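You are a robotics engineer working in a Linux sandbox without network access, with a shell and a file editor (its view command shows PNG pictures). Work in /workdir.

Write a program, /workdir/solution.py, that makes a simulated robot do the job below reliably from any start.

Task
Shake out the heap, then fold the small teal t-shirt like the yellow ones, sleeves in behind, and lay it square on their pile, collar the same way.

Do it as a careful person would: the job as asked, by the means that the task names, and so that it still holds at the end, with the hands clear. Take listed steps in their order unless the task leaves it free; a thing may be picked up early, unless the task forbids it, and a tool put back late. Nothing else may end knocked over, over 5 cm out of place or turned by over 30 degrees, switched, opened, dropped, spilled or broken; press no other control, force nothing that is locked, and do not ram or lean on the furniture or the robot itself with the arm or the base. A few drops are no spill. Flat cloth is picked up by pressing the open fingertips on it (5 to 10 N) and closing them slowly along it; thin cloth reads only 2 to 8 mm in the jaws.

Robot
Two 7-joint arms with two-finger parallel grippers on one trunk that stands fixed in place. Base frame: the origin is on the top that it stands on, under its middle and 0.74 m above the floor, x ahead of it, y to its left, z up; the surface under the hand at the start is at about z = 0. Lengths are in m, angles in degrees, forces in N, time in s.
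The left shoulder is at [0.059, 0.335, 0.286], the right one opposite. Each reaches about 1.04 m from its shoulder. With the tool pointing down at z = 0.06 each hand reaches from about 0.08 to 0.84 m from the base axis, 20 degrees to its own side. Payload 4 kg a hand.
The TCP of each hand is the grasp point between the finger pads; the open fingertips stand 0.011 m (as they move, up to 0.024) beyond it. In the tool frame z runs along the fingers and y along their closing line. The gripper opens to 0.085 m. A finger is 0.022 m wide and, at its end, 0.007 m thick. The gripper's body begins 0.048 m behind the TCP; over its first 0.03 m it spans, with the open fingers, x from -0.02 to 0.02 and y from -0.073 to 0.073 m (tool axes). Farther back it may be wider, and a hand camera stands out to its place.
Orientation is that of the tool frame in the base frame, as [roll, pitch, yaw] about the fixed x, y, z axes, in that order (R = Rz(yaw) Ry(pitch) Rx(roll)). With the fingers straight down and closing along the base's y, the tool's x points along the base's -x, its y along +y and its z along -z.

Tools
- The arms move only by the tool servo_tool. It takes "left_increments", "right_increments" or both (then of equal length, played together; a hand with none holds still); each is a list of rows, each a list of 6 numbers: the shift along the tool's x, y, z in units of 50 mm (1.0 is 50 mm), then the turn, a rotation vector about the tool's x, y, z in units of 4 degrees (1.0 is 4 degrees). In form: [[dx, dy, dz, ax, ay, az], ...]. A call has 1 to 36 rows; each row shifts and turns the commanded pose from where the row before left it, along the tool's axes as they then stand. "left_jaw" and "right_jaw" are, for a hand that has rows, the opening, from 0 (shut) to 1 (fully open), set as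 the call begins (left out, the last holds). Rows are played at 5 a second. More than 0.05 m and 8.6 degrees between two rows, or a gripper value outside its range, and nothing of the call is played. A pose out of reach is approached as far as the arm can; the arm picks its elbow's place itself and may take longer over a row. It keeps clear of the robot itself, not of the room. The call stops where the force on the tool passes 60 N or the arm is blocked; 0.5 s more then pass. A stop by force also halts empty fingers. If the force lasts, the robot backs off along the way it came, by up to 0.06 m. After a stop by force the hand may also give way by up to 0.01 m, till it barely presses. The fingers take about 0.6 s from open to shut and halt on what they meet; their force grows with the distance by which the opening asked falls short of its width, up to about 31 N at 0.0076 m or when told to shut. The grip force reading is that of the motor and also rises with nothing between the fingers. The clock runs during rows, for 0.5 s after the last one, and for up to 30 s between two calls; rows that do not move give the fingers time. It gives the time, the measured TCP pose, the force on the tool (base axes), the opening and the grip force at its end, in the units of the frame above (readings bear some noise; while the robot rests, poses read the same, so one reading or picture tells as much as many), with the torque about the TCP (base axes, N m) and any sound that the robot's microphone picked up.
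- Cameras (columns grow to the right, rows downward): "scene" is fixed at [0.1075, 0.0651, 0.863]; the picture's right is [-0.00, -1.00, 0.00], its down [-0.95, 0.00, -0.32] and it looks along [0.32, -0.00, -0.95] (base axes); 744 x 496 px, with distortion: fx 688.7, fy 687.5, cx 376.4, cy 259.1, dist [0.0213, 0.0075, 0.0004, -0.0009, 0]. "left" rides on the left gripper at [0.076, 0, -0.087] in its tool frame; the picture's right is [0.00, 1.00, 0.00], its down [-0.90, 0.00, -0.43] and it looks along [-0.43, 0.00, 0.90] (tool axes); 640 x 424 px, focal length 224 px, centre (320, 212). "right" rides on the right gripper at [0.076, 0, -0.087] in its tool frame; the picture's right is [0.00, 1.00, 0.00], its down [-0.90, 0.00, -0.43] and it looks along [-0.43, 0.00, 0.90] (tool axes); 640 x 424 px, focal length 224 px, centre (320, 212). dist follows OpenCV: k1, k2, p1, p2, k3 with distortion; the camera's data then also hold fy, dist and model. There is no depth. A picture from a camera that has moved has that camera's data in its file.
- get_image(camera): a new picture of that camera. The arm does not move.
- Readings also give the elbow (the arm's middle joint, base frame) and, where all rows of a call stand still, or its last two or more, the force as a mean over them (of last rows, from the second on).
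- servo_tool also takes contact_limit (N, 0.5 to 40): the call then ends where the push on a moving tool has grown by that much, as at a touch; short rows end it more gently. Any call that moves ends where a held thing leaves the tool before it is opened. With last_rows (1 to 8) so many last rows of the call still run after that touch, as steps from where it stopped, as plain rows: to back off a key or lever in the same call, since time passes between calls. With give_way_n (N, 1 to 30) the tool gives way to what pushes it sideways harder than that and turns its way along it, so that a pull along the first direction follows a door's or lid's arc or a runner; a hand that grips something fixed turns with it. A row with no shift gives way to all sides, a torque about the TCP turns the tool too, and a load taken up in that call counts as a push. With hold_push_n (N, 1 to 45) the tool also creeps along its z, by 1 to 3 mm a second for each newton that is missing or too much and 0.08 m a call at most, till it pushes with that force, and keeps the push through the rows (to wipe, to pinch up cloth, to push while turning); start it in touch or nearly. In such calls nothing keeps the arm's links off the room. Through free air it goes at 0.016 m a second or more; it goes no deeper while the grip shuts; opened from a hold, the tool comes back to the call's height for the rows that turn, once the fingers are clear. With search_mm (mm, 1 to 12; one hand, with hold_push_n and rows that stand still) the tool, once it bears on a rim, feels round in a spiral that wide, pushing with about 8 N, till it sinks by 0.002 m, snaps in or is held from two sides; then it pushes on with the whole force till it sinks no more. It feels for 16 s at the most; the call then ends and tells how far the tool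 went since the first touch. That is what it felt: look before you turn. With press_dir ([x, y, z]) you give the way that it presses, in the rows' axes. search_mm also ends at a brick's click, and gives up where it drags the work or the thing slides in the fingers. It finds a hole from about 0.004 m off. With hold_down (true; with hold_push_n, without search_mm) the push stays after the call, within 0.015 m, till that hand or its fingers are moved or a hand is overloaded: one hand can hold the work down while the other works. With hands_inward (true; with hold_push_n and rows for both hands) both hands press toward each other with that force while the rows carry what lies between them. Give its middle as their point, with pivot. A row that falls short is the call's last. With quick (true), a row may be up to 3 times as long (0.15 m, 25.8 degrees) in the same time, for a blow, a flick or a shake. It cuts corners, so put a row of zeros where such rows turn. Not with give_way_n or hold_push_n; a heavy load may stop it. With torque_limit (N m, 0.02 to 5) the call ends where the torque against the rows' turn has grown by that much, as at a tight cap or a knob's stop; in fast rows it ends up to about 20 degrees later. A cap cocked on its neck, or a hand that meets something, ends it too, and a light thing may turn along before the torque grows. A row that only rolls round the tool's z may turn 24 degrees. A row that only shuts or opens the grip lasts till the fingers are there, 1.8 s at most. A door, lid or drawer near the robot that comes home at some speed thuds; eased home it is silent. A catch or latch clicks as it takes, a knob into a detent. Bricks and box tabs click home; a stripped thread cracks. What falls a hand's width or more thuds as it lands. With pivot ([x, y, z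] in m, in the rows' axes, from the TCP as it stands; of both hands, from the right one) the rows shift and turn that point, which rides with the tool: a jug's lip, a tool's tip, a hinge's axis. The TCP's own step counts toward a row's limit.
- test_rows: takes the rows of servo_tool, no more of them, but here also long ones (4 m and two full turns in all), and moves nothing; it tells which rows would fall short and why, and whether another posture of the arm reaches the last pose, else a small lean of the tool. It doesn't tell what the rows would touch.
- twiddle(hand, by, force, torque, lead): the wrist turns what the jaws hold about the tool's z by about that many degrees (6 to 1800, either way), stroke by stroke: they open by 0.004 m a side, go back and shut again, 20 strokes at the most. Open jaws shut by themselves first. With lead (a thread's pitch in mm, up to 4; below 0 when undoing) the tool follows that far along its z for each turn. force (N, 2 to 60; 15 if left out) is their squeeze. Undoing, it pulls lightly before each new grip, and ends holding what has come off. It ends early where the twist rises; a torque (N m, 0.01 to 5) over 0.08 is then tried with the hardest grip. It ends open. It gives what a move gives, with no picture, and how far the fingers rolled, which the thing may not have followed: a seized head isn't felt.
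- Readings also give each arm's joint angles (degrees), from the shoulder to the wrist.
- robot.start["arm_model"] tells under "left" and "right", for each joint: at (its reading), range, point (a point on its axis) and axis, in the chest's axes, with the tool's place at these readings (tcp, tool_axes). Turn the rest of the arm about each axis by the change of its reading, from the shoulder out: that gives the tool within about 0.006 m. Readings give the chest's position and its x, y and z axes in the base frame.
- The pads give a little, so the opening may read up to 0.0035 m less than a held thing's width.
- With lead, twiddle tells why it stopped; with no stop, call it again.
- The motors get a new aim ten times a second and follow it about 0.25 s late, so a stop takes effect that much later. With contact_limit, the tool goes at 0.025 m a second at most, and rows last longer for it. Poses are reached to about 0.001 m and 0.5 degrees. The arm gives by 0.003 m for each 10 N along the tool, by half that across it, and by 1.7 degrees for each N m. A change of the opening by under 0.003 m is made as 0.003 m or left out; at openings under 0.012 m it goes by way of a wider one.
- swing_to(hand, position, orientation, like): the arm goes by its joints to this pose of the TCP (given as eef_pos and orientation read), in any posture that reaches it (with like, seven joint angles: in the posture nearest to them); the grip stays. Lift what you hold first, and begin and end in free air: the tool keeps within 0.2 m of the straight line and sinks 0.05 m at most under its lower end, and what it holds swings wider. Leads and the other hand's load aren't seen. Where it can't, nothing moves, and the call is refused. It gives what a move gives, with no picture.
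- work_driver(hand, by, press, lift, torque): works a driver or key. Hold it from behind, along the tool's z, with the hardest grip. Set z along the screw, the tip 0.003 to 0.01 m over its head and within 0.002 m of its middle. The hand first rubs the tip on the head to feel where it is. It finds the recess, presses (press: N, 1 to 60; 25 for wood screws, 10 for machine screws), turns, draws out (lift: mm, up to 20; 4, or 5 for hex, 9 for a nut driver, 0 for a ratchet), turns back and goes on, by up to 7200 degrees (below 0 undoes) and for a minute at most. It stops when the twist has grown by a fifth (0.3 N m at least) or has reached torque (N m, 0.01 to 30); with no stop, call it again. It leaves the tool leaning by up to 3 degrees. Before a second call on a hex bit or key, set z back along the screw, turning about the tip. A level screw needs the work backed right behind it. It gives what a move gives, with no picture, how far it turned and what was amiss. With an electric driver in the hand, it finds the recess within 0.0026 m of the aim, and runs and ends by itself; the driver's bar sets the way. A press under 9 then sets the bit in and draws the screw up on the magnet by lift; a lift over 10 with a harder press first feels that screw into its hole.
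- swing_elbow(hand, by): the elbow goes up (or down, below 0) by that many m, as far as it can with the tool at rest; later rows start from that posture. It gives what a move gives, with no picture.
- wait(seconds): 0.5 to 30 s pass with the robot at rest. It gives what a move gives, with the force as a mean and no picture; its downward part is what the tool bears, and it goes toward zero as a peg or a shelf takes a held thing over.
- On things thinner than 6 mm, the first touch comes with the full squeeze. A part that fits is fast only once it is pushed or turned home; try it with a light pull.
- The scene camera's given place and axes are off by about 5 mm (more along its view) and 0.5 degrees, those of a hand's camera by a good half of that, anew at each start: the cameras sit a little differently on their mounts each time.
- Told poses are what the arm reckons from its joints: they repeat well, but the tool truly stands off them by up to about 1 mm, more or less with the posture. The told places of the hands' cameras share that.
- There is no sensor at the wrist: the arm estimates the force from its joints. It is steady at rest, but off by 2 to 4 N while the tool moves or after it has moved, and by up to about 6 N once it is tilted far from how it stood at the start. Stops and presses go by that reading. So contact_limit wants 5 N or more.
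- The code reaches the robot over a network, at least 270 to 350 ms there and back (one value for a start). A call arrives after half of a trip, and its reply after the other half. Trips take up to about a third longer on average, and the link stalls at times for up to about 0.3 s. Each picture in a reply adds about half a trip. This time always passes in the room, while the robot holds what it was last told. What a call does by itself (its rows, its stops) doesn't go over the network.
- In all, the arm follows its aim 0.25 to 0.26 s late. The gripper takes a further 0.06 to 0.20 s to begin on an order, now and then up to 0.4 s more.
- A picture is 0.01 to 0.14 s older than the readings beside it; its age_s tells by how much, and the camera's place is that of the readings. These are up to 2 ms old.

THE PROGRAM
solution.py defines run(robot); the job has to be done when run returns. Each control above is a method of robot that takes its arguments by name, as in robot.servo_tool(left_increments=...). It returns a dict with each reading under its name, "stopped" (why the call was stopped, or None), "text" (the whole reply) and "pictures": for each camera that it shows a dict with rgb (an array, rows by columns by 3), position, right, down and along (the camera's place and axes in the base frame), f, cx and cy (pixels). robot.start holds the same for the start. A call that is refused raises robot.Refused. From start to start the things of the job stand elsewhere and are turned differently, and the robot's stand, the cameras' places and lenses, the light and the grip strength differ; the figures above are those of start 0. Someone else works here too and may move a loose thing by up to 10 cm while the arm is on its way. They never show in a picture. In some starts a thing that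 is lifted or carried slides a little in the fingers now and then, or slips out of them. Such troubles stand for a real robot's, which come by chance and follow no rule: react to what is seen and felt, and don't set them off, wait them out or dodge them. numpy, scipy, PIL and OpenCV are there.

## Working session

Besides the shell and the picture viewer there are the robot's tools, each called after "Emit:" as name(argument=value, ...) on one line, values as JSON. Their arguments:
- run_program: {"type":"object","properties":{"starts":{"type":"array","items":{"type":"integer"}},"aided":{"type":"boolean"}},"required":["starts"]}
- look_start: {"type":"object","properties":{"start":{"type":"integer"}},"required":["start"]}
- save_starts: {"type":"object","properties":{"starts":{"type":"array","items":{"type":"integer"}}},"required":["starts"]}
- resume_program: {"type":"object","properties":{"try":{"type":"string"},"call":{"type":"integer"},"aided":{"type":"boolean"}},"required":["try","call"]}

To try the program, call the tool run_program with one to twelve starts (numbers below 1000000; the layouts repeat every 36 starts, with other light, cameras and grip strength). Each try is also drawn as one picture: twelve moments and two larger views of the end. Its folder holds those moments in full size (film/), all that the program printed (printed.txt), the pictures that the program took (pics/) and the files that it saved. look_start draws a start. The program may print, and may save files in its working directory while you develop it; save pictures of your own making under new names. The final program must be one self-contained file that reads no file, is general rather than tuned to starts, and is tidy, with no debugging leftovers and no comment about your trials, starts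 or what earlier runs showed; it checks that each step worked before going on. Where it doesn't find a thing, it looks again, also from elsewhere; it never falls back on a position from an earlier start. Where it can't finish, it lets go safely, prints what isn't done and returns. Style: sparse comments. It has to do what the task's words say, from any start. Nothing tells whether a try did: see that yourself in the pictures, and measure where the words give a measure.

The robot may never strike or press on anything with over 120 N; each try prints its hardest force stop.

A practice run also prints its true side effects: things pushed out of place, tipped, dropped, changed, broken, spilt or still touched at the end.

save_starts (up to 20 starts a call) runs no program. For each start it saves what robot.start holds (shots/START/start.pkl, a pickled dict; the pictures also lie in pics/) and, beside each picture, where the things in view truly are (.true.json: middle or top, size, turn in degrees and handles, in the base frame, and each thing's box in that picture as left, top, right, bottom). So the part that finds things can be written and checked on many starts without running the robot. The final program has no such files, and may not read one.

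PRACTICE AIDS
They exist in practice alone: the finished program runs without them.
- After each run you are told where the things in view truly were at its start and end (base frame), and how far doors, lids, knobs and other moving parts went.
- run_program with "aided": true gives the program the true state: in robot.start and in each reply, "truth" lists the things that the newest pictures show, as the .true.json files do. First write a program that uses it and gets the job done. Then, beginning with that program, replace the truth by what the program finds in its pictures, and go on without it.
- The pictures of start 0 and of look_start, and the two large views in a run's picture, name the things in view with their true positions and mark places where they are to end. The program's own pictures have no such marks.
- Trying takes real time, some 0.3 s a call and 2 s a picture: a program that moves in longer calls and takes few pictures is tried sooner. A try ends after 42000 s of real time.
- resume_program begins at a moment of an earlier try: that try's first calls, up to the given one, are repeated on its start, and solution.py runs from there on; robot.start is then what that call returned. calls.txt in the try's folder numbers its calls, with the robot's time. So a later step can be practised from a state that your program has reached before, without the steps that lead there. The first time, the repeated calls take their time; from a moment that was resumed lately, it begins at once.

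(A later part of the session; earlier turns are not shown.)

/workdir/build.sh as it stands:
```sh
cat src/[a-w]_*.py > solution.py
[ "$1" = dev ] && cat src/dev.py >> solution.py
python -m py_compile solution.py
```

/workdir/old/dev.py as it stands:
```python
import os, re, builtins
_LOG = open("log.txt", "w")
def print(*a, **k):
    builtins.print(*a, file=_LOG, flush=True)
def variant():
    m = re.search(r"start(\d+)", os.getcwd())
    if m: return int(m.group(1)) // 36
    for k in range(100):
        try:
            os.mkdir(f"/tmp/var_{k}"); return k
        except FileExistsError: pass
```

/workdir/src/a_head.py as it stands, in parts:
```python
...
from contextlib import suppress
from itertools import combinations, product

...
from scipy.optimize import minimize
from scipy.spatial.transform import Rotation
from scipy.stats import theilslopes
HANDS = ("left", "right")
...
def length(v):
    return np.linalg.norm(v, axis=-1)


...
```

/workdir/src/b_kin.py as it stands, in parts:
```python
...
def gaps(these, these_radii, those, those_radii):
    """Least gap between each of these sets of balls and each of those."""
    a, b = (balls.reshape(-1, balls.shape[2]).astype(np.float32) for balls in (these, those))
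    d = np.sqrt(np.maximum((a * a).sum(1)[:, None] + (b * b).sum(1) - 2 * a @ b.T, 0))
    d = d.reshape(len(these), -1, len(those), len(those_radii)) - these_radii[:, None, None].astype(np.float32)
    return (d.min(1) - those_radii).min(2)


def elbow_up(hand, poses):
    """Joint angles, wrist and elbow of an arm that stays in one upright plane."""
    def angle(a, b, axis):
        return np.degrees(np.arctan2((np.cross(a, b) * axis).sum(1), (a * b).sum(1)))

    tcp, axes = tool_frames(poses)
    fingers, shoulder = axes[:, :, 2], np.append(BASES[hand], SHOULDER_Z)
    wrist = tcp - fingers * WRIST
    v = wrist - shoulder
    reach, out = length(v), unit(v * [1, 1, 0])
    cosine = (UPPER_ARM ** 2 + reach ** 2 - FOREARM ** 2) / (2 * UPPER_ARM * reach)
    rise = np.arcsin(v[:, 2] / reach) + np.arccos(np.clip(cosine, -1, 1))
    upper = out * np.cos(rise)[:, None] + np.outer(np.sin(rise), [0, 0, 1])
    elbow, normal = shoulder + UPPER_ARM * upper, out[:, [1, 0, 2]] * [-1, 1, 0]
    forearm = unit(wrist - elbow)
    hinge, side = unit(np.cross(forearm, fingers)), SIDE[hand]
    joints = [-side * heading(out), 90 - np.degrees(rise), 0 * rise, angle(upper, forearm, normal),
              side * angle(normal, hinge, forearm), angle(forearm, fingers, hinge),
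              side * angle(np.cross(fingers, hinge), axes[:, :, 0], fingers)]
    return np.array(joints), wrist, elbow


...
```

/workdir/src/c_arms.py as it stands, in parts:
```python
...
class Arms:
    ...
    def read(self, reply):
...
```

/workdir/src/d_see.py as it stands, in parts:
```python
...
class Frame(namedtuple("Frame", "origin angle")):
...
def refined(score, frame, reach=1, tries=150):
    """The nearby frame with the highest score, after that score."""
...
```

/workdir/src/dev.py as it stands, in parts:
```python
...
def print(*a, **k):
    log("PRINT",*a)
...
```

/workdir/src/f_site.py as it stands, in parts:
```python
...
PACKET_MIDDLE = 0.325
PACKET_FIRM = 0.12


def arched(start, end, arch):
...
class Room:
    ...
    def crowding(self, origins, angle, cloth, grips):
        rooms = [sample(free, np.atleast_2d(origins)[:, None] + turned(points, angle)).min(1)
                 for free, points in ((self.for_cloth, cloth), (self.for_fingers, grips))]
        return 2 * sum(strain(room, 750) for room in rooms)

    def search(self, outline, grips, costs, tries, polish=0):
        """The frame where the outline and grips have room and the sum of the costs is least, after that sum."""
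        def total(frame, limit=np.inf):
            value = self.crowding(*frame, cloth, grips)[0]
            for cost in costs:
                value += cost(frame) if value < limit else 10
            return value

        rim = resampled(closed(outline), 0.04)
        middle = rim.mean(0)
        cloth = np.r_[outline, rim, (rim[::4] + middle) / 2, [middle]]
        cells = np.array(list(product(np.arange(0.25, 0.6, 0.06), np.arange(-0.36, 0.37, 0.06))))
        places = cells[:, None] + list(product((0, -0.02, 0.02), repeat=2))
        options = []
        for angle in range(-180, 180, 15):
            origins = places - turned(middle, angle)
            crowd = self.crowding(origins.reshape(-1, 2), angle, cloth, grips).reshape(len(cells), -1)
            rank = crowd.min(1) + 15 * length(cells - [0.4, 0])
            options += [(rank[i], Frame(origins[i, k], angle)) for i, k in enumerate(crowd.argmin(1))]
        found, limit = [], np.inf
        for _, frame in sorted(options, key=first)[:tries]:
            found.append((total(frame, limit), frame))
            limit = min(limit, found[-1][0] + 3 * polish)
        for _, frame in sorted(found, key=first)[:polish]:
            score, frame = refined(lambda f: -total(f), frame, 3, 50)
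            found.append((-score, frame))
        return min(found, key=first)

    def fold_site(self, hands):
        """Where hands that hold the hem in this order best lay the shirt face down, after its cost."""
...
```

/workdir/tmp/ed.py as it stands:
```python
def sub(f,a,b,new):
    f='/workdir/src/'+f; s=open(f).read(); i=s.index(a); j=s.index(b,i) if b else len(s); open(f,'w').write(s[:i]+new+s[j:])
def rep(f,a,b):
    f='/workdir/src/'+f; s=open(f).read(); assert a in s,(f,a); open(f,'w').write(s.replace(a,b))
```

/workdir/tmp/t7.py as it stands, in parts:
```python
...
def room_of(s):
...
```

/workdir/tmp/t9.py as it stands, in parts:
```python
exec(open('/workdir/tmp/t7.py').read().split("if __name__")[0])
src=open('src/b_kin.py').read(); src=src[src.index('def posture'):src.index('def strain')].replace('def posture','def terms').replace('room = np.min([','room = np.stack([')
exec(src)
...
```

```bash
cd /workdir && cat src/g_job.py src/dev.py
```

```text
# ---------------------------------------------------------------- the job

class Job:
    def __init__(self, robot):
        self.arms = Arms(robot)
        self.table = self.room = self.cloth = self.laid = None
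        self.misses = 0

    # looking

    def survey(self, x=0.47, y=0.25):
        self.arms.travel({hand: view_pose(hand, np.array([x, y * SIDE[hand]]), 0.62)[1] for hand in HANDS})
        return [self.arms.picture(hand) for hand in HANDS]

    def view(self, target, height, choice=0):
        views = [(*view_pose(hand, target, height), hand) for hand in HANDS]
        _, q, hand = sorted(views, key=lambda view: view[0] + 0.1 * length(target - BASES[view[2]]))[choice]
        with suppress(Blocked):
            self.arms.travel({hand: q, OTHER[hand]: aside(OTHER[hand])})
        return self.arms.picture(hand)

    def evidence(self, pictures):
        scene = pile_evidence(self.arms.picture("scene"), self.table, on_hand=False)
        return scene + sum(pile_evidence(picture, self.table) for picture in pictures)

    def locate_pile(self, guess):
        evidence = 0
        for choice, height in ((0, 0.42), (1, 0.5), (0, 0.34)):
            evidence = evidence + pile_evidence(self.view(guess, height, choice), self.table)
            score, lead, pile = find_pile(evidence)
            log("pile", score, lead, pile)
            if score > 0.85 and lead > 0.12 and length(pile.origin - guess) < 0.06:
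                self.room = Room(self.table, pile)
                return pile
            guess = pile.origin if score > 0.5 else guess
        raise Trouble("the pile was not found")

    def pile_moved(self):
        """Check on the pile from where the hands are."""
        evidence, old = self.evidence([self.arms.picture(hand) for hand in HANDS]), self.room.pile
        score, _, pile = find_pile(evidence * (length(GRID - old.origin) < 0.3))
        stays = refined(lambda f: pile_score(evidence, f), old)
        log("watch", score, stays[0], length(pile.origin - old.origin))
        if score < 0.7 or (stays[0] > score - 0.3 and length(stays[1].origin - old.origin) < 0.022):
            return False
        pile = Frame(pile.origin, old.angle + wrap(2 * (pile.angle - old.angle)) / 2)
        self.room = Room(self.table, refined(lambda f: pile_score(evidence, f), pile)[1])
        log("TROUBLE pile moved", old, self.room.pile)
        return True

    def set_up(self):
        pictures = []
        for x, y in ((0.47, 0.25), (0.36, 0.48), (0.62, 0.3)):
            pictures += self.survey(x, y)
            self.table = find_table(pictures)
            self.cloth = Cloth(pictures, self.table)
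            with suppress(Trouble):
                self.locate_pile(find_pile(self.evidence(pictures[-2:]))[2].origin)
            if self.room and self.cloth.found:
                return self.look(self.cloth.middle, 0.45)
        raise Trouble("the teal shirt was not found" if self.room else "the pile was not found")

    def look(self, target, height=0.62, z=0.005):
        for attempt in range(4):
            pictures = [self.view(target, height, attempt // 2)]
            cloth = Cloth(pictures, self.table, z)
            if not cloth.found:
                cloth = Cloth(self.survey(), self.table, z)
            elif length(cloth.middle - target) < 0.08 or attempt == 3:
                if len(cloth.unseen):
                    cloth = Cloth(pictures + [self.view((target + cloth.unseen.mean(0)) / 2, 0.62)], self.table, z)
                self.cloth = cloth
                return cloth
            if cloth.found:
                target = cloth.middle
        raise Trouble("the teal shirt was not found")

    def still_there(self, hand, q):
        picture = self.arms.picture(hand)
        rgb, seen = from_above(picture, q[2] + 0.005)
        near = seen & (length(GRID - q[:2]) < 0.05) & ~grown(self.cloth.pattern, 0.02)
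        cells, teal = GRID[near], tealness(rgb)[near] > 0
        rays = np.linspace(cells, (cells + np.array(picture["position"][:2])) / 2, 8)
        wrong = np.where(teal, sample(self.cloth.depth, rays).max(0) < -0.012, self.cloth.depth[near] > 0.012)
        log("still there", hand, wrong.sum() * CELL ** 2 * 1e4)
        return wrong.sum() * CELL ** 2 < 4e-4 * (1 + self.misses) ** 2

    # gripping

    def holding(self):
        return [hand for hand in HANDS if 0.0006 < self.arms.width(hand) < 0.02]

    def check_grip(self, hands=HANDS):
        if len(self.holding()) < len(hands):
            raise Trouble("the cloth is not in the fingers")

    def grasp(self, poses, opening, hands=HANDS, press=True):
        """Come down on the cloth and shut the fingers; after a miss they take in more of it."""
        arms = self.arms
        try:
            arms.travel(shifted(poses, z=CLEAR_Z), opening + 0.008 * min(self.misses, 2))
            arms.raise_elbows()
            poses = {hand: poses[hand] for hand in hands}
            arms.move(shifted(poses, z=0.06))
            if not all([self.still_there(hand, q) for hand, q in poses.items()]):
                raise Trouble("the shirt is no longer where it was seen")
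            arms.move(shifted(poses, z=0.02), shifted(poses, z=0.002))
            if press:
                arms.stay(2, hands=hands, hold_push_n=7)
                arms.stay(1, 0, hands, hold_push_n=7)
            else:
                arms.stay(1, 0, hands)
            self.check_grip(hands)
        except Trouble:
            self.misses += 1
            self.let_go()
            raise
        self.misses = 0

    def let_go(self, onward=None, opening=0.03):
        """Open the fingers; drawn away onward, they lay the pinched edge down flat."""
        self.arms.stay(1, opening if onward is None else 0.6 * opening)
        if onward is not None:
            with suppress(Blocked):
                at = self.arms.at
                self.arms.move(shifted(at, onward * 0.018, 0.012), shifted(at, onward * 0.03, 0.04), step=0.012, jaw=opening)
        self.arms.rise()

    def carry(self, holds, hands, step=0.04, **options):
        plan = plan_holds([held(self.arms.at, hands)] + holds, hands, at=self.arms.at, **options)
        log("carry", plan.cost)
        self.arms.move(*sum(plan.legs[1:], []), step=step)

    def recover(self, trouble):
        """Lay out what is still held, free the hands and look again."""
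        log("TROUBLE", trouble)
        with suppress(Trouble):
            if self.holding():
                self.lay_out()
        self.put_down()
        self.look(self.cloth.middle)

    def put_down(self):
        with suppress(Trouble):
            if self.holding():
                self.arms.move({hand: pose(q[:2], min(q[2], 0.12), q[3], q[4:]) for hand, q in self.arms.at.items()})
        self.let_go()

    # opening the shirt

    def span(self):
        return length(self.arms.at["left"][:2] - self.arms.at["right"][:2])

    def line(self):
        return unit(self.arms.at["left"][:2] - self.arms.at["right"][:2])

    def lifting(self, grips, hands, height, width, then=(), level=0.0):
        """The plan for taking up two places of the cloth, so that it hangs free, with room to be spread."""
        pull = 0.6 * (self.cloth.middle - np.mean(grips, 0))
        facing = np.clip(wrap(heading((grips[0] - grips[1]) * SIDE[hands[0]]) - 90), -20, 20)
        spans = (min(0.9 * length(grips[0] - grips[1]), width), width)
        holds = [Hold(*grips, level, UPRIGHT), Hold(*(0.96 * grips + 0.04 * grips[::-1] + pull), 0.28, ANY_TILT)]
        ways = [holds + [hold_across(Frame(np.array([x, 0]), facing), 0, SIDE[hands[0]] * span / 2, height) for span in spans]
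                + list(then) for x in (0.34, 0.42)]
        return plan_holds(min(ways, key=lambda way: plan_holds(way, hands, False).cost), hands)

    def lift(self, plan, hands=HANDS, opening=0.03):
        log("lift", plan.cost, plan.hands)
        self.grasp(plan.legs[0][0], opening, hands)
        self.arms.move(*plan.legs[1], *plan.legs[2])
        self.arms.raise_elbows()
        self.check_grip(hands)
        self.pile_moved()

    def spread(self, limit):
        """Draw the hands apart until the cloth is taut."""
        def widen(by):
            self.arms.move({hand: q + pose(self.line() * SIDE[hand] * by / 2, 0, 0) for hand, q in self.arms.at.items()})

        def tension():
            return (self.arms.force("right") - self.arms.force("left"))[:2] @ self.line() / 2

        readings, taut = [tension()], False
        while self.span() < limit - 0.004 and len(readings) < 30:
            widen(min(0.008 if taut else 0.02, limit - self.span()))
            excess = tension() - max(np.median(readings), 0.6)
            if excess > (1.8 if taut else 3.2):
                widen(-min(0.007 * excess - 0.005, 0.025))
                break
            taut = excess > 1.5
            readings.append(tension())

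    def shake(self):
        across = turned(self.line(), -90)
        with suppress(Blocked):
            self.arms.play([shifted(self.arms.at, across * 0.055 * k) for k in (1, 1, -1, -1, 1, 1, -1, -1, 0, 0)])

    def lay(self, frame, hands, half, hang):
        holds = laying(frame, half, hang)
        above = holds[0]._replace(z=hang + 0.04)
        self.carry([held(self.arms.at, hands)._replace(z=hang + 0.06), above] + holds, hands)
        self.laid = frame if len(self.holding()) == 2 and half > 0.19 else None
        self.let_go(-along(frame.angle))

    def lay_out(self):
        holding = self.holding()
        half = self.span() / 2 if len(holding) == 2 else 0.13
        hang = 0.38 if half > 0.19 else 0.44
        cost, frame, hands = self.room.lay_site(self.arms.at, half, hang, holding)
        log("lay_out", cost, frame, hands, half)
        self.lay(frame, hands, half, hang)
        self.look(frame.world((hang - 0.24, 0)))

    def far_pairs(self):
        """Pairs of grips, best first: far apart, and off the line by which the cloth was last stretched in vain."""
        corners = [c._replace(place=c.place + c.inward * INSET) for c in self.cloth.corners()]
        corners = [c for c in corners if sample(self.room.for_fingers, c.place)[0] > -0.012]
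        pairs = []
        for p, q in combinations(corners, 2):
            grips = np.array([p.place, q.place])
            merit = length(p.place - q.place) + (min(p.turn, 80) + min(q.turn, 80)) / 2000
            if self.laid:
                merit += 2 * self.laid.local(grips)[:, 0].max()
            if length(p.place - q.place) > 0.14:
                pairs.append((-merit, grips))
        return sorted(pairs, key=first)[:6]

    def shake_out(self, pairs):
        """Take the cloth by the best pair of grips that the arms manage, spread it, shake it and lay it out."""
        best = (np.inf, None)
        for (demerit, grips), hands in product(pairs, ORDERS):
            if demerit < best[0]:
                plan = self.lifting(grips, hands, 0.46, 0.54)
                if plan.cost < 60:
                    best = min(best, (demerit + max(plan.cost - 10, plan.cost / 10) / 200, plan), key=first)
        if best[1]:
            self.lift(best[1])
            self.spread(0.56)
        else:
            self.lift_anywhere()
        self.shake()
        self.check_grip(HANDS[:1])
        self.lay_out()

    def lift_anywhere(self):
        """Take the cloth with one hand, where its fingers have room on the table or on the pile."""
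        room = np.minimum(np.maximum(self.room.for_fingers, self.room.on_pile - 0.03), self.cloth.depth - 0.005)
        place = GRID.reshape(-1, 2)[(np.minimum(room, 0.012) - 0.02 * length(GRID - [0.4, 0])).argmax()]
        level = 0.008 + PILE_TOP * (sample(self.room.on_pile, place)[0] > -0.03)
        plans = [self.lifting(np.array([place, place + 0.28 * along(way * SIDE[hands[1]])]), hands, 0.5, 0.26, level=level)
                 for hands, way in product(ORDERS, (55, 90, 125))]
        plan = min(plans, key=first)
        self.lift(plan, plan.hands[:1], 0.045)

    def lay_by_hem(self, hem):
        """Hang the shirt from its hem and lay it flat, face down."""
        grips = np.array([self.cloth.outermost(hem, (-1, side)) for side in (1, -1)])
        way = 1 if self.cloth.lies_face_down(hem) else -1
        plans = []
        for hands in ORDERS:
            cost, site = self.room.fold_site(hands[::way])
            plan = self.lifting(grips, hands, 0.48, 0.3, laying(site, 0.148 * way, HEM_HANG))
            log("site", way, hands, cost, site, plan.cost)
            plans.append((cost + plan.cost, plan))
        plan = min(plans, key=first)[1]
        self.lift(plan)
        self.spread(0.301)
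        hands = plan.hands[::way]
        site = self.room.fold_site(hands)[1]
        self.lay(site, hands, self.span() / 2, HEM_HANG)
        self.look(site.world((BODY_LENGTH / 2, 0)))

    def open_out(self):
        """Shake the shirt out until its hem shows, then lay it flat. Gives its frame."""
        by_hem = 0
        for attempt in range(12):
            flaw, hem = self.cloth.hem()
            flat = self.cloth.match(SPREAD, hem.angle)
            log("hem", flaw, self.cloth.area, flat, self.cloth.shows_print())
            leeway = 1 + 0.08 * attempt
            if flat.mean < 0.0035 * leeway and flat.worst < 0.014 * leeway and not self.cloth.shows_print():
                return flat.frame
            try:
                if flaw > 1.3:
                    by_hem = 0
                    self.shake_out(self.far_pairs())
                elif by_hem < 2:
                    by_hem += 1
                    self.lay_by_hem(hem)
                else:
                    by_hem = 0
                    sleeves = np.array([self.cloth.outermost(hem, (0.6, side)) for side in (1, -1)])
                    self.shake_out([(-2, sleeves)] + self.far_pairs())
            except Trouble as trouble:
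                self.recover(trouble)
        raise Trouble("the shirt would not lie flat")

    # folding

    def fold(self, holds, opening):
        plan = best_plan(holds)
        log("fold", plan.cost, plan.hands, sample(self.room.for_fingers, np.array(holds[0][:2])))
        keys = [leg[-1] for leg in plan.legs]
        self.grasp(keys[0], opening)
        ways = {hand: length(keys[2][hand][:2] - keys[0][hand][:2]) for hand in HANDS}
        arch, path = holds[1].z / ways[plan.hands[0]], []
        for angle in np.linspace(0, np.pi, max(9, int(max(ways.values()) / 0.022)))[1:]:
            weights = [max(np.cos(angle), 0), 1 - abs(np.cos(angle)), max(-np.cos(angle), 0)]
            path.append({hand: weights @ np.array([key[hand] for key in keys]) for hand in HANDS})
            for hand in HANDS:
                path[-1][hand][2] = holds[2].z * angle / np.pi + arch * ways[hand] * np.sin(angle)
        try:
            self.arms.move(*path)
        except Trouble:
            with suppress(Trouble):
                self.arms.move(*path[np.argmin([self.arms.distance(poses) for poses in path])::-1])
            self.let_go(unit(holds[0].a - holds[2].a))
            raise
        self.let_go(unit(holds[2].a - holds[0].a))

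    def fold_side(self, frame, side):
        cloth = self.cloth
        v = cloth.edge(frame, side, 0.025) - INSET
        hem = (cloth.ends(frame, side * v)[0][0] + INSET, v)
        u = np.linspace(0.3, 0.35, 11)
        reach = np.minimum(cloth.edge(frame, side, u), cloth.edge(frame, side, u + 0.012))
        best = (reach + 0.6 * u).argmax()
        slack = 0.12 * (reach[best] - 0.2) + 0.7 * np.clip(BODY_HALF - cloth.edge(frame, side, 0.23), 0, 0.01)
        log("side", side, hem, u[best], reach[best], slack)
        self.fold(side_fold(frame, side, hem, (u[best], reach[best] - INSET), slack), 0.03)

    def fold_up(self, frame):
        """Fold both sides with their sleeves onto the back, then the hem up to the shoulders."""
        stage = 0
        for _ in range(7):
            try:
                if stage < 2:
                    self.fold_side(frame, (1, -1)[stage])
                else:
                    self.fold(half_fold(*self.cloth.strip(frame)), 0.04)
            except Trouble as trouble:
                log("TROUBLE", trouble)
            if stage < 2:
                self.look(frame.world((BODY_LENGTH / 2, 0)))
            else:
                self.look(frame.world((PACKET_MIDDLE, 0)), 0.45, 0.01)
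            for stage in (stage + 1, stage):
                match = self.cloth.match(STAGES[stage], frame.angle)
                log("stage", stage, match, *[self.cloth.edge(match.frame, side, np.array([0.03, 0.24, 0.31, 0.38])) for side in (1, -1)])
                if match.mean < 0.008 and match.worst < 0.03 and (stage < 2 or match.overhang < 0.03):
                    break
            else:
                raise Trouble("a fold came out untidy")
            frame = match.frame
            if stage == 3:
                return frame
        raise Trouble("the shirt could not be folded")

    # stacking

    def transfer(self, frame, level=0.0, miss=(0, 0)):
        """Take the packet by its fold and lay it on the pile, face up, allowing for an earlier miss."""
        def holds_on_pile():
            pile = self.room.pile
            return onto_pile(Frame(pile.origin - miss, pile.angle), grip, size)

        start, end = self.cloth.ends(frame, np.linspace(-0.07, 0.07, 29))
        frame, size = Frame(frame.world((np.median(start), 0)), frame.angle), end.max() - np.median(start)
        grip = min(self.cloth.edge(frame, side, 0.025) for side in (1, -1)) - 0.02
        half = -grip if level else grip
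        holds = [hold_across(frame, 0.01, half, level, SCOOP),
                 hold_across(frame, 0.05, half, level + 0.1), hold_across(frame, 0.1, half, 0.295)]
        plan = best_plan(holds + holds_on_pile(), firm=PACKET_FIRM)
        log("stack", plan.cost, plan.hands, size, grip)
        poses = plan.legs[0][0]
        for q in poses.values():
            q[2] += 0.032 * abs(tool_frames(q)[1][0, 2, 1]) - (0 if level else 0.004)
        self.grasp(poses, 0.05, press=False)
        self.arms.move(*sum(plan.legs[1:4], []), step=0.04)
        self.arms.raise_elbows()
        self.check_grip()
        self.pile_moved()
        self.carry(holds_on_pile(), plan.hands, 0.02, firm=PACKET_FIRM)
        self.let_go(-along(self.room.pile.angle), 0.04)

    def stack(self, frame):
        self.locate_pile(self.room.pile.origin)
        self.transfer(frame)
        pile = self.room.pile
        cloth = self.look(pile.origin, 0.45, PILE_TOP + 0.01)
        rim = pile.local(cloth.rim)
        match = cloth.match(PACKET, pile.angle)
        log("RESULT", rim.min(0), rim.max(0), cloth.area, cloth.shows_print(), match[:3], pile.local(match.frame.world((PACKET_MIDDLE, 0))), match.frame.angle - pile.angle)
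        log(side_views(self))

    def run(self):
        self.set_up()
        for attempts_left in (1, 0):
            try:
                return self.stack(self.fold_up(self.open_out()))
            except Trouble as trouble:
                if not attempts_left:
                    raise
                self.recover(trouble)


def run(robot):
    job = Job(robot)
    try:
        job.run()
    except Trouble as trouble:
        with suppress(Trouble):
            job.put_down()
        print(f"The teal shirt does not lie neatly folded on the pile: {trouble}.")
# ---- dev
import os, re, builtins, time, pickle, json
_LOG = open("log.txt", "w")
def log(*a):
    builtins.print(*[np.round(x,3).tolist() if isinstance(x,(np.ndarray,np.floating,float)) else x for x in a], file=_LOG, flush=True)
def print(*a, **k):
    log("PRINT",*a)
def variant():
    return int(re.search(r"start(\d+)", os.getcwd()).group(1)) // 36
_play, _picture = Arms.play, Arms.picture
def _play2(s, path, jaw=None, **o):
    t0=time.time()
    try: _play(s,path,jaw,**o)
    finally:
        r=s.reply
        log("  servo",len(path),"jaw" if jaw is not None else "",jaw if jaw is not None else "","t",r["time_s"],"real %.0f"%(time.time()-t0),r["stopped"] or "",*[f'{h[0]}:{np.round(s.at[h][:3],3).tolist()}{np.round(s.at[h][3:]).astype(int).tolist()} F{r[h+"_contact_force"]} w{r[h+"_width"]} g{r[h+"_grip_force"]}'.replace(", ",",") for h in HANDS],*[l for l in r["text"].split("\n") if not l.startswith(("left_","right_","chest","time_s")) and "joints allow" not in l and "truth" not in l[:10]])
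def _picture2(s,camera):
    rep=s.robot.get_image(camera=camera)
    s.truth=rep.get("truth",[])
    fs=sorted(f for f in os.listdir("pics") if f.endswith(".png")) if os.path.isdir("pics") else []
    log("  look",camera,fs[-1:] ,[(t["own_corners"],t["neck"],t["lies_open"],t["top_z"]) for t in s.truth if "teal" in t["name"]])
    with open("looks.jsonl","a") as f: f.write(json.dumps(dict(camera=camera,file=fs[-1:],t=s.reply["time_s"],truth=s.truth,at={h:s.at[h].tolist() for h in HANDS},joints={h:s.reply[h+"_joint angles"] for h in HANDS}))+"\n")
    return rep["pictures"][camera]
Arms.play, Arms.picture = _play2, _picture2
def side_views(job):
    pile=job.room.pile; opts=[]
    for h,d,fl,r in product(HANDS,(90,-90,70,-70,110,-110),(90,-90),(.2,.16)):
        a=pile.angle+d; xy=pile.origin-along(a)*r-along(a+fl)*.076
        q=pose(xy,.05,unwound(h,xy,a+fl),along(a)*62)
        opts.append((strain(posture(h,[q,q+pose((0,0),.13,0)])[0]).sum()+abs(abs(d)-90)/10+(.2-r)*10,h,q))
    c,h,q=min(opts,key=first)
    with suppress(Trouble):
        job.arms.travel({h:q+pose((0,0),.13,0),OTHER[h]:aside(OTHER[h])}); job.arms.raise_elbows(); job.arms.move({h:q}); job.arms.picture(h); job.arms.rise()
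        return "SIDEVIEW"
```

```bash
cd /workdir && cat tmp/t7.py tmp/lib.py tmp/ed.py; cat tmp/o1 tmp/o2; nproc; ps aux --sort=-%cpu | head -5
```

```text
exec(open('tmp/lib.py').read())
def room_of(s):
    f=f'tmp/room{s%36}.pkl'
    if not os.path.exists(f):
        d=[d for d in sorted(glob.glob('runs/0*')) if int(d.split('start')[1])%36==s%36 and int(d[5:8]) not in (16,17) and int(d[5:8])>=14][0]
        ls=[json.loads(l) for l in open(d+'/looks.jsonl')] if os.path.exists(d+'/looks.jsonl') else None
        fs=[d+'/pics/'+l['file'][0] for l in ls] if ls else sorted(glob.glob(d+'/pics/*.png'))[3:]
        table=find_table([L(fs[0]),L(fs[1])]); t=geo.truth(s)[1]
        pickle.dump((table,np.array(t['centre'][:2]),t['yaw']+90),open(f,'wb'))
    table,o,a=pickle.load(open(f,'rb')); return Room(table,Frame(o,a))
if __name__=='__main__':
  for s in map(int,sys.argv[1:]):
    r=room_of(s); t0=time.time(); out=[]
    for hands in ORDERS:
        c,f=r.fold_site(hands)
        parts=[plan_holds(laying(f,.148,HEM_HANG),hands,False).cost,best_plan(half_fold(f),False).cost,best_plan([hold_across(f,.21,PACKET_GRIP,.01,SCOOP)]+onto_pile(r.pile)[1::3],False).cost,best_plan(side_fold(f,1),False).cost,best_plan(side_fold(f,-1),False).cost]
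        out.append('%5.1f (%.2f %5.2f %4d) crowd %4.1f '%(c,*f.origin,wrap(f.angle),c-sum(parts))+' '.join('%2.0f'%p for p in parts))
    print('%2d'%s,' | '.join(out),'%.0fs'%(time.time()-t0),flush=True)
import sys,glob,time,json,pickle; sys.path.insert(0,'/workdir/tmp')
import geo,os
exec(''.join(open(f).read() for f in sorted(glob.glob('/workdir/src/[a-w]_*.py'))))
def L(f):
    p=geo.load(f)
    for k in ('position','right','down','along'): p[k]=np.array(p[k])
    return p
def log(*a): print(*[np.round(x,3).tolist() if isinstance(x,(np.ndarray,np.floating,float)) else x for x in a],end=' ')
def sub(f,a,b,new):
    f='/workdir/src/'+f; s=open(f).read(); i=s.index(a); j=s.index(b,i) if b else len(s); open(f,'w').write(s[:i]+new+s[j:])
def rep(f,a,b):
    f='/workdir/src/'+f; s=open(f).read(); assert a in s,(f,a); open(f,'w').write(s.replace(a,b))
 7  13.2 (0.31 -0.04  -80) crowd  1.3  3  6  1  0  1 |  20.6 (0.31 -0.05  -80) crowd  1.1 10  6  1  0  1 82s
 1  15.6 (0.55 -0.09  103) crowd  0.8  3  3  7  1  1 |  12.5 (0.54 -0.05  118) crowd  0.6  1  1  7  1  2 127s
15   9.8 (0.30 -0.18   49) crowd  1.5  1  1  4  1  1 |  14.1 (0.50  0.07 -120) crowd  3.4  1  1  7  1  1 131s
27  15.8 (0.26 -0.21   63) crowd  1.1  1  1 10  2  1 |  15.1 (0.44  0.13 -114) crowd  0.9  1  2 10  1  1 160s
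 5  16.4 (0.16 -0.26   49) crowd  2.4  2  2  1  5  3 |  25.4 (0.15 -0.26   48) crowd  2.1 10  3  1  5  4 68s
21  17.2 (0.55 -0.05  112) crowd  0.7  5  2  6  1  2 |  13.2 (0.54 -0.03  118) crowd  1.1  2  1  6  1  2 139s
32  19.6 (0.16  0.00  -45) crowd  4.3  5  5  3  1  2 |  59.0 (0.46 -0.20  148) crowd 21.6  1  6 28  2  1 61s
33  13.0 (0.26 -0.01  -71) crowd  1.0  3  4  2  0  2 |  16.4 (0.41  0.04 -112) crowd  2.4  5  2  1  2  3 87s
35   6.1 (0.31 -0.26   61) crowd  0.2  1  1  1  2  1 |   5.4 (0.52  0.06 -116) crowd  0.0  1  1  1  1  1 145s
29  16.3 (0.39  0.12  -95) crowd  2.2  3  2  5  1  3 |  13.8 (0.40  0.13 -110) crowd  2.0  1  2  5  1  2 133s
2
USER       PID %CPU %MEM    VSZ   RSS TTY      STAT START   TIME COMMAND
root      1987  0.5  0.0      0     0 ?        I    06:28   0:59 [kdamond.0]
root         1  0.4  0.3  65660 13228 ?        S<Ll 05:46   0:51 /process_api --firecracker-init --addr 0.0.0.0:2024 --max-ws-buffer-size 32768 --block-local-connections --log-vsock-port 5002 --control-vsock-port 5001 --listen-vsock-port 2024 --tcp-readiness-only --auth-required
root      3297  0.0  0.0      0     0 ?        I    07:38   0:00 [kworker/1:0-virtio_vsock]
```

```bash
cd /workdir && cat > tmp/prof.py <<'E'
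__name__='x'
exec(open('tmp/t7.py').read())
import cProfile,pstats
r=room_of(35)
pr=cProfile.Profile(); pr.enable()
print(r.fold_site(HANDS))
pr.disable(); pstats.Stats(pr).sort_stats('tottime').print_stats(18)
E
time python tmp/prof.py | cut -c1-150; python -c "
import numpy; numpy.show_config()" | grep -i -A3 '"blas"'; env | grep -i thread
```

```text
(np.float64(6.146046793931736), Frame(origin=array([ 0.30748188, -0.26064332]), angle=np.float64(61.39906783748265)))
         24179182 function calls (24176635 primitive calls) in 30.417 seconds

   Ordered by: internal time
   List reduced from 243 to 18 due to restriction <18>

   ncalls  tottime  percall  cumtime  percall filename:lineno(function)
    49038    5.706    0.000    8.729    0.000 <string>:99(gaps)
   720900    3.847    0.000    3.847    0.000 {method 'reduce' of 'numpy.ufunc' objects}
    52320    2.022    0.000    3.650    0.000 <string>:82(tool_frames)
    26160    1.945    0.000   19.804    0.001 <string>:129(posture)
    26160    1.133    0.000   11.145    0.000 <string>:107(elbow_up)
    15252    0.651    0.000   22.736    0.001 <string>:637(hand_options)
   104640    0.491    0.000    4.890    0.000 <string>:109(angle)
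  3828890    0.379    0.000    0.379    0.000 {built-in method builtins.len}
   461035    0.345    0.000    0.345    0.000 {method 'astype' of 'numpy.ndarray' objects}
    76316    0.321    0.000    0.757    0.000 <string>:46(along)


    "blas": {
      "name": "scipy-openblas",
      "found": true,
      "version": "0.3.30",
real	0m31.158s
user	1m1.308s
sys	0m0.093s
numpy/__config__.py:155: UserWarning: Install `pyyaml` for better output
  warnings.warn("Install `pyyaml` for better output", stacklevel=1)
```

```bash
cd /workdir && cat > tmp/e1.py <<'E'
exec(open('tmp/ed.py').read())
sub('b_kin.py','    a, b = (balls.reshape','def elbow_up','''    d = cdist(np.concatenate(these.swapaxes(0, 1)), np.concatenate(those)).reshape(len(these_radii), len(these), len(those), -1)
    d -= these_radii[:, None, None, None]
    return (d.min(0) - those_radii).min(2)


''')
rep('a_head.py','from scipy.spatial.transform','from scipy.spatial.distance import cdist\nfrom scipy.spatial.transform')
rep('a_head.py','    return np.linalg.norm(v, axis=-1)\n','''    return np.sqrt(np.einsum("...i,...i", v, v))


def cross(a, b):
    return a[:, [1, 2, 0]] * b[:, [2, 0, 1]] - a[:, [2, 0, 1]] * b[:, [1, 2, 0]]
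''')
s=open('src/b_kin.py').read().replace('np.cross','cross'); open('src/b_kin.py','w').write(s)
E
python tmp/e1.py; time python tmp/prof.py | cut -c1-150
```

```text
(np.float64(6.146056159917918), Frame(origin=array([ 0.30748188, -0.26064332]), angle=np.float64(61.39906783748265)))
         11374186 function calls (11371639 primitive calls) in 24.097 seconds

   Ordered by: internal time
   List reduced from 251 to 18 due to restriction <18>

   ncalls  tottime  percall  cumtime  percall filename:lineno(function)
    49038    4.864    0.000    4.864    0.000 {built-in method scipy.spatial._distance_pybind.cdist_euclidean}
   423653    2.226    0.000    2.226    0.000 {method 'reduce' of 'numpy.ufunc' objects}
    52320    1.884    0.000    3.438    0.000 <string>:87(tool_frames)
    26160    1.870    0.000   13.551    0.001 <string>:133(posture)
    49038    1.804    0.000    8.511    0.000 <string>:104(gaps)
   156960    1.308    0.000    1.308    0.000 <string>:55(cross)
    26160    1.001    0.000    5.754    0.000 <string>:111(elbow_up)
    15252    0.623    0.000   16.358    0.001 <string>:641(hand_options)
   199171    0.438    0.000    1.013    0.000 <string>:51(length)
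   199171    0.390    0.000    0.390    0.000 {built-in method numpy._core._multiarray_umath.c_einsum}
   104640    0.372    0.000    1.675    0.000 <string>:113(angle)
    76316    0.308    0.000    0.724    0.000 <string>:47(along)
    93732    0.246    0.000    0.695    0.000 <string>:59(unit)
     2542    0.236    0.000   23.710    0.009 <string>:669(plan_holds)
    31552    0.235    0.000    0.235    0.000 <string>:153(strain)


real	0m24.720s
user	0m24.801s
sys	0m0.110s
```

```bash
cd /workdir && cat > tmp/e1.py <<'E'
exec(open('tmp/ed.py').read())
sub('f_site.py','        def total(frame, limit','        rim = resampled','''        def total(frame):
            return self.crowding(*frame, cloth, grips)[0] + sum(cost(frame) for cost in costs)

''')
sub('f_site.py','            options += [(rank[i]','        return min(found','''            options += [(rank[i], crowd[i, k], Frame(origins[i, k], angle)) for i, k in enumerate(crowd.argmin(1))]
        queue = sorted((crowd, n, 0, frame) for n, (_, crowd, frame) in enumerate(sorted(options, key=first)[:tries]))
        found = []
        while len(found) < max(polish, 1):
            value, n, done, frame = heappop(queue)
            if done < len(costs):
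                heappush(queue, (value + costs[done](frame) - LEAST_COST, n, done + 1, frame))
            else:
                found.append((value + done * LEAST_COST, frame))
        for _, frame in found[:polish]:
            score, frame = refined(lambda f: -total(f), frame, 3, 50)
            found.append((-score, frame))
''')
rep('f_site.py','PACKET_FIRM = 0.12\n','PACKET_FIRM = 0.12\nLEAST_COST = 1.2\n')
rep('a_head.py','from itertools','from heapq import heappop, heappush\nfrom itertools')
E
python tmp/e1.py; (python tmp/t7.py 7 1 15 27 5 21 > tmp/o1 & python tmp/t7.py 32 33 35 29 11 22 > tmp/o2; wait); cat tmp/o1 tmp/o2
```

```text
 7  13.2 (0.31 -0.04  -80) crowd  1.3  3  6  1  0  1 |  20.6 (0.31 -0.05  -80) crowd  1.1 10  6  1  0  1 17s
 1  15.6 (0.55 -0.09  103) crowd  0.8  3  3  7  1  1 |  12.5 (0.54 -0.05  118) crowd  0.6  1  1  7  1  2 31s
15   9.8 (0.30 -0.18   49) crowd  1.5  1  1  4  1  1 |  14.0 (0.51  0.08 -117) crowd  3.3  1  1  6  1  1 30s
27  15.8 (0.26 -0.21   63) crowd  1.1  1  1 10  2  1 |  15.1 (0.44  0.13 -114) crowd  0.9  1  2 10  1  1 33s
 5  16.4 (0.16 -0.26   49) crowd  2.4  2  2  1  5  3 |  25.4 (0.15 -0.26   48) crowd  2.1 10  3  1  5  4 18s
21  17.2 (0.55 -0.05  112) crowd  0.7  5  2  6  1  2 |  13.2 (0.54 -0.03  118) crowd  1.1  2  1  6  1  2 29s
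32  19.6 (0.16  0.00  -45) crowd  4.3  5  5  3  1  2 |  59.0 (0.46 -0.20  148) crowd 21.6  1  6 28  2  1 16s
33  13.0 (0.26 -0.01  -71) crowd  1.0  3  4  2  0  2 |  16.4 (0.41  0.04 -112) crowd  2.4  5  2  1  2  3 21s
35   6.1 (0.31 -0.26   61) crowd  0.2  1  1  1  2  1 |   5.4 (0.52  0.06 -116) crowd  0.0  1  1  1  1  1 26s
29  16.3 (0.39  0.12  -95) crowd  2.2  3  2  5  1  3 |  13.8 (0.40  0.13 -110) crowd  2.0  1  2  5  1  2 31s
11  13.3 (0.30 -0.04  -79) crowd  1.0  3  6  2  0  1 |  20.2 (0.28 -0.03  -76) crowd  0.7 10  6  2  0  1 18s
22  17.5 (0.53 -0.03  109) crowd  1.1  4  2  8  1  1 |  12.7 (0.55 -0.06  124) crowd  1.7  1  1  6  1  2 32s
```

```bash
cd /workdir && sh build.sh dev && cp -r src old/src_019
```

```text
(no output)
```

Emit:
run_program(starts=[73,74,75,76,77,78,79,80,81,82,83,84], aided=true)

```text
start 73: the program ran to its end; ended at 464 s after 219 calls; force stops 0; side effects: none; picture: runs/019_start73/film.png
truly, at the start (base frame, m): small teal t-shirt middle [0.287, 0.146, 0.031], its own corners (two of the hem, then the upper outer ends) [[0.254, 0.139, 0.008], [0.279, 0.129, 0.001], [0.335, 0.054, 0.001], [0.271, 0.249, 0.002]], the middle of its top edge [0.332, 0.158, 0.002], 21% lying open; folded yellow t-shirt middle [0.227, -0.124, 0.031], turned -88.0 degrees; folded yellow t-shirt middle [0.226, -0.132, 0.01], turned -91.0 degrees
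truly, at the end (base frame, m): small teal t-shirt middle [0.211, -0.122, 0.055], its own corners (two of the hem, then the upper outer ends) [[0.284, -0.025, 0.034], [0.291, -0.154, 0.055], [0.261, -0.204, 0.062], [0.272, -0.096, 0.061]], the middle of its top edge [0.336, -0.136, 0.043], 31% lying open; folded yellow t-shirt middle [0.227, -0.124, 0.031], turned -88.0 degrees; folded yellow t-shirt middle [0.226, -0.132, 0.01], turned -91.0 degrees

start 74: the program ran to its end; ended at 280 s after 136 calls; force stops 0; side effects: none; picture: runs/019_start74/film.png
truly, at the start (base frame, m): small teal t-shirt middle [0.331, -0.052, 0.031], its own corners (two of the hem, then the upper outer ends) [[0.363, -0.063, 0.008], [0.347, -0.042, 0.001], [0.341, 0.051, 0.001], [0.289, -0.147, 0.002]], the middle of its top edge [0.287, -0.038, 0.002], 22% lying open; folded yellow t-shirt middle [0.499, 0.159, 0.031], turned 43.0 degrees; folded yellow t-shirt middle [0.508, 0.166, 0.01], turned 40.0 degrees
truly, at the end (base frame, m): small teal t-shirt middle [0.51, 0.154, 0.056], its own corners (two of the hem, then the upper outer ends) [[0.405, 0.169, 0.048], [0.493, 0.251, 0.046], [0.469, 0.156, 0.058], [0.506, 0.169, 0.057]], the middle of its top edge [0.442, 0.251, 0.043], 28% lying open; folded yellow t-shirt middle [0.499, 0.159, 0.031], turned 43.0 degrees; folded yellow t-shirt middle [0.508, 0.166, 0.01], turned 40.0 degrees

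start 75: the program ran to its end; ended at 281 s after 135 calls; force stops 0; side effects: none; picture: runs/019_start75/film.png
truly, at the start (base frame, m): small teal t-shirt middle [0.305, -0.041, 0.031], its own corners (two of the hem, then the upper outer ends) [[0.335, -0.055, 0.008], [0.322, -0.032, 0.001], [0.323, 0.062, 0.001], [0.254, -0.131, 0.002]], the middle of its top edge [0.261, -0.023, 0.002], 21% lying open; folded yellow t-shirt middle [0.526, 0.163, 0.031], turned 35.0 degrees; folded yellow t-shirt middle [0.537, 0.17, 0.01], turned 33.0 degrees
truly, at the end (base frame, m): small teal t-shirt middle [0.534, 0.162, 0.056], its own corners (two of the hem, then the upper outer ends) [[0.432, 0.198, 0.05], [0.515, 0.267, 0.053], [0.551, 0.217, 0.058], [0.471, 0.168, 0.064]], the middle of its top edge [0.486, 0.258, 0.047], 27% lying open; folded yellow t-shirt middle [0.526, 0.163, 0.031], turned 35.0 degrees; folded yellow t-shirt middle [0.537, 0.17, 0.01], turned 33.0 degrees

start 76: the program ran to its end; ended at 344 s after 156 calls; force stops 0; side effects: none; picture: runs/019_start76/film.png
truly, at the start (base frame, m): small teal t-shirt middle [0.284, 0.223, 0.031], its own corners (two of the hem, then the upper outer ends) [[0.314, 0.239, 0.008], [0.287, 0.242, 0.001], [0.214, 0.301, 0.001], [0.324, 0.128, 0.002]], the middle of its top edge [0.243, 0.201, 0.002], 21% lying open; folded yellow t-shirt middle [0.269, 0.518, 0.031], turned 103.0 degrees; folded yellow t-shirt middle [0.267, 0.52, 0.01], turned 101.0 degrees
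truly, at the end (base frame, m): small teal t-shirt middle [0.278, 0.511, 0.056], its own corners (two of the hem, then the upper outer ends) [[0.235, 0.442, 0.047], [0.203, 0.549, 0.055], [0.222, 0.506, 0.056], [0.222, 0.497, 0.047]], the middle of its top edge [0.152, 0.47, 0.031], 31% lying open; folded yellow t-shirt middle [0.269, 0.518, 0.031], turned 103.0 degrees; folded yellow t-shirt middle [0.267, 0.52, 0.01], turned 101.0 degrees

start 77: the program ran to its end; ended at 275 s after 141 calls; force stops 0; side effects: none; picture: runs/019_start77/film.png
truly, at the start (base frame, m): small teal t-shirt middle [0.281, 0.01, 0.031], its own corners (two of the hem, then the upper outer ends) [[0.308, -0.009, 0.008], [0.299, 0.016, 0.001], [0.317, 0.107, 0.001], [0.215, -0.07, 0.002]], the middle of its top edge [0.241, 0.036, 0.002], 22% lying open; folded yellow t-shirt middle [0.493, 0.198, 0.031], turned 68.0 degrees; folded yellow t-shirt middle [0.497, 0.205, 0.01], turned 65.0 degrees
truly, at the end (base frame, m): small teal t-shirt middle [0.502, 0.201, 0.056], its own corners (two of the hem, then the upper outer ends) [[0.389, 0.192, 0.049], [0.461, 0.263, 0.055], [0.474, 0.21, 0.054], [0.438, 0.226, 0.059]], the middle of its top edge [0.406, 0.265, 0.043], 29% lying open; folded yellow t-shirt middle [0.493, 0.198, 0.031], turned 68.0 degrees; folded yellow t-shirt middle [0.497, 0.205, 0.01], turned 65.0 degrees

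start 78: the program ran to its end; ended at 330 s after 156 calls; force stops 0; side effects: none; picture: runs/019_start78/film.png
truly, at the start (base frame, m): small teal t-shirt middle [0.297, 0.178, 0.031], its own corners (two of the hem, then the upper outer ends) [[0.329, 0.188, 0.008], [0.304, 0.196, 0.001], [0.243, 0.266, 0.001], [0.32, 0.077, 0.002]], the middle of its top edge [0.253, 0.162, 0.002], 22% lying open; folded yellow t-shirt middle [0.309, 0.481, 0.031], turned 89.0 degrees; folded yellow t-shirt middle [0.31, 0.492, 0.01], turned 86.0 degrees
truly, at the end (base frame, m): small teal t-shirt middle [0.318, 0.484, 0.054], its own corners (two of the hem, then the upper outer ends) [[0.214, 0.414, 0.053], [0.211, 0.547, 0.046], [0.264, 0.524, 0.061], [0.262, 0.484, 0.059]], the middle of its top edge [0.211, 0.477, 0.044], 29% lying open; folded yellow t-shirt middle [0.309, 0.481, 0.031], turned 89.0 degrees; folded yellow t-shirt middle [0.31, 0.492, 0.01], turned 86.0 degrees

start 79: the program ran to its end; ended at 303 s after 146 calls; force stops 0; side effects: none; picture: runs/019_start79/film.png
truly, at the start (base frame, m): small teal t-shirt middle [0.265, -0.16, 0.031], its own corners (two of the hem, then the upper outer ends) [[0.298, -0.156, 0.008], [0.274, -0.144, 0.001], [0.226, -0.064, 0.001], [0.27, -0.264, 0.002]], the middle of its top edge [0.218, -0.168, 0.002], 22% lying open; folded yellow t-shirt middle [0.311, 0.108, 0.031], turned 102.0 degrees; folded yellow t-shirt middle [0.309, 0.11, 0.01], turned 100.0 degrees
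truly, at the end (base frame, m): small teal t-shirt middle [0.308, 0.11, 0.055], its own corners (two of the hem, then the upper outer ends) [[0.25, 0.02, 0.044], [0.23, 0.148, 0.051], [0.241, 0.171, 0.058], [0.242, 0.133, 0.05]], the middle of its top edge [0.188, 0.084, 0.032], 30% lying open; folded yellow t-shirt middle [0.311, 0.108, 0.031], turned 102.0 degrees; folded yellow t-shirt middle [0.309, 0.11, 0.01], turned 100.0 degrees

start 80: the program ran to its end; ended at 296 s after 140 calls; force stops 0; side effects: none; picture: runs/019_start80/film.png
truly, at the start (base frame, m): small teal t-shirt middle [0.35, -0.172, 0.031], its own corners (two of the hem, then the upper outer ends) [[0.377, -0.152, 0.008], [0.351, -0.152, 0.001], [0.27, -0.105, 0.001], [0.404, -0.26, 0.002]], the middle of its top edge [0.313, -0.2, 0.002], 21% lying open; folded yellow t-shirt middle [0.357, 0.133, 0.031], turned 74.0 degrees; folded yellow t-shirt middle [0.362, 0.141, 0.01], turned 71.0 degrees
truly, at the end (base frame, m): small teal t-shirt middle [0.36, 0.132, 0.056], its own corners (two of the hem, then the upper outer ends) [[0.27, 0.104, 0.047], [0.296, 0.198, 0.05], [0.344, 0.22, 0.057], [0.29, 0.096, 0.06]], the middle of its top edge [0.24, 0.158, 0.039], 28% lying open; folded yellow t-shirt middle [0.357, 0.133, 0.031], turned 74.0 degrees; folded yellow t-shirt middle [0.362, 0.141, 0.01], turned 71.0 degrees

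start 81: the program ran to its end; ended at 278 s after 135 calls; force stops 0; side effects: none; picture: runs/019_start81/film.png
truly, at the start (base frame, m): small teal t-shirt middle [0.327, 0.023, 0.031], its own corners (two of the hem, then the upper outer ends) [[0.361, 0.023, 0.008], [0.339, 0.038, 0.001], [0.304, 0.125, 0.001], [0.316, -0.079, 0.002]], the middle of its top edge [0.28, 0.023, 0.002], 21% lying open; folded yellow t-shirt middle [0.497, 0.219, 0.031], turned 52.0 degrees; folded yellow t-shirt middle [0.499, 0.223, 0.01], turned 49.0 degrees
truly, at the end (base frame, m): small teal t-shirt middle [0.503, 0.222, 0.056], its own corners (two of the hem, then the upper outer ends) [[0.38, 0.203, 0.048], [0.455, 0.3, 0.047], [0.475, 0.234, 0.063], [0.486, 0.25, 0.055]], the middle of its top edge [0.419, 0.296, 0.043], 29% lying open; folded yellow t-shirt middle [0.497, 0.218, 0.031], turned 52.0 degrees; folded yellow t-shirt middle [0.499, 0.223, 0.01], turned 49.0 degrees

start 82: the program ran to its end; ended at 290 s after 139 calls; force stops 0; side effects: none; picture: runs/019_start82/film.png
truly, at the start (base frame, m): small teal t-shirt middle [0.341, -0.074, 0.031], its own corners (two of the hem, then the upper outer ends) [[0.374, -0.07, 0.008], [0.35, -0.058, 0.001], [0.301, 0.022, 0.001], [0.347, -0.178, 0.002]], the middle of its top edge [0.294, -0.082, 0.002], 22% lying open; folded yellow t-shirt middle [0.371, 0.209, 0.031], turned 101.0 degrees; folded yellow t-shirt middle [0.369, 0.211, 0.01], turned 99.0 degrees
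truly, at the end (base frame, m): small teal t-shirt middle [0.376, 0.207, 0.057], its own corners (two of the hem, then the upper outer ends) [[0.311, 0.131, 0.046], [0.295, 0.241, 0.051], [0.356, 0.211, 0.072], [0.321, 0.202, 0.044]], the middle of its top edge [0.252, 0.182, 0.037], 31% lying open; folded yellow t-shirt middle [0.371, 0.209, 0.031], turned 101.0 degrees; folded yellow t-shirt middle [0.369, 0.211, 0.01], turned 99.0 degrees

start 83: the program ran to its end; ended at 294 s after 142 calls; force stops 0; side effects: none; picture: runs/019_start83/film.png
truly, at the start (base frame, m): small teal t-shirt middle [0.238, -0.154, 0.031], its own corners (two of the hem, then the upper outer ends) [[0.271, -0.145, 0.008], [0.245, -0.137, 0.001], [0.184, -0.066, 0.001], [0.261, -0.256, 0.002]], the middle of its top edge [0.194, -0.169, 0.002], 21% lying open; folded yellow t-shirt middle [0.295, 0.129, 0.031], turned 102.0 degrees; folded yellow t-shirt middle [0.293, 0.131, 0.01], turned 99.0 degrees
truly, at the end (base frame, m): small teal t-shirt middle [0.296, 0.126, 0.055], its own corners (two of the hem, then the upper outer ends) [[0.216, 0.061, 0.049], [0.195, 0.149, 0.046], [0.255, 0.193, 0.056], [0.267, 0.058, 0.053]], the middle of its top edge [0.181, 0.101, 0.042], 28% lying open; folded yellow t-shirt middle [0.295, 0.129, 0.031], turned 102.0 degrees; folded yellow t-shirt middle [0.293, 0.131, 0.01], turned 99.0 degrees

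start 84: the program ran to its end; ended at 575 s after 291 calls; force stops 0; side effects: none; picture: runs/019_start84/film.png
truly, at the start (base frame, m): small teal t-shirt middle [0.247, 0.071, 0.031], its own corners (two of the hem, then the upper outer ends) [[0.275, 0.053, 0.008], [0.265, 0.077, 0.001], [0.28, 0.17, 0.001], [0.184, -0.012, 0.002]], the middle of its top edge [0.207, 0.095, 0.002], 21% lying open; folded yellow t-shirt middle [0.458, 0.301, 0.031], turned 49.0 degrees; folded yellow t-shirt middle [0.461, 0.306, 0.01], turned 46.0 degrees
truly, at the end (base frame, m): small teal t-shirt middle [0.464, 0.297, 0.058], its own corners (two of the hem, then the upper outer ends) [[0.378, 0.32, 0.051], [0.449, 0.376, 0.046], [0.445, 0.304, 0.062], [0.414, 0.334, 0.054]], the middle of its top edge [0.369, 0.377, 0.042], 29% lying open; folded yellow t-shirt middle [0.458, 0.301, 0.031], turned 49.0 degrees; folded yellow t-shirt middle [0.461, 0.306, 0.01], turned 46.0 degrees
```

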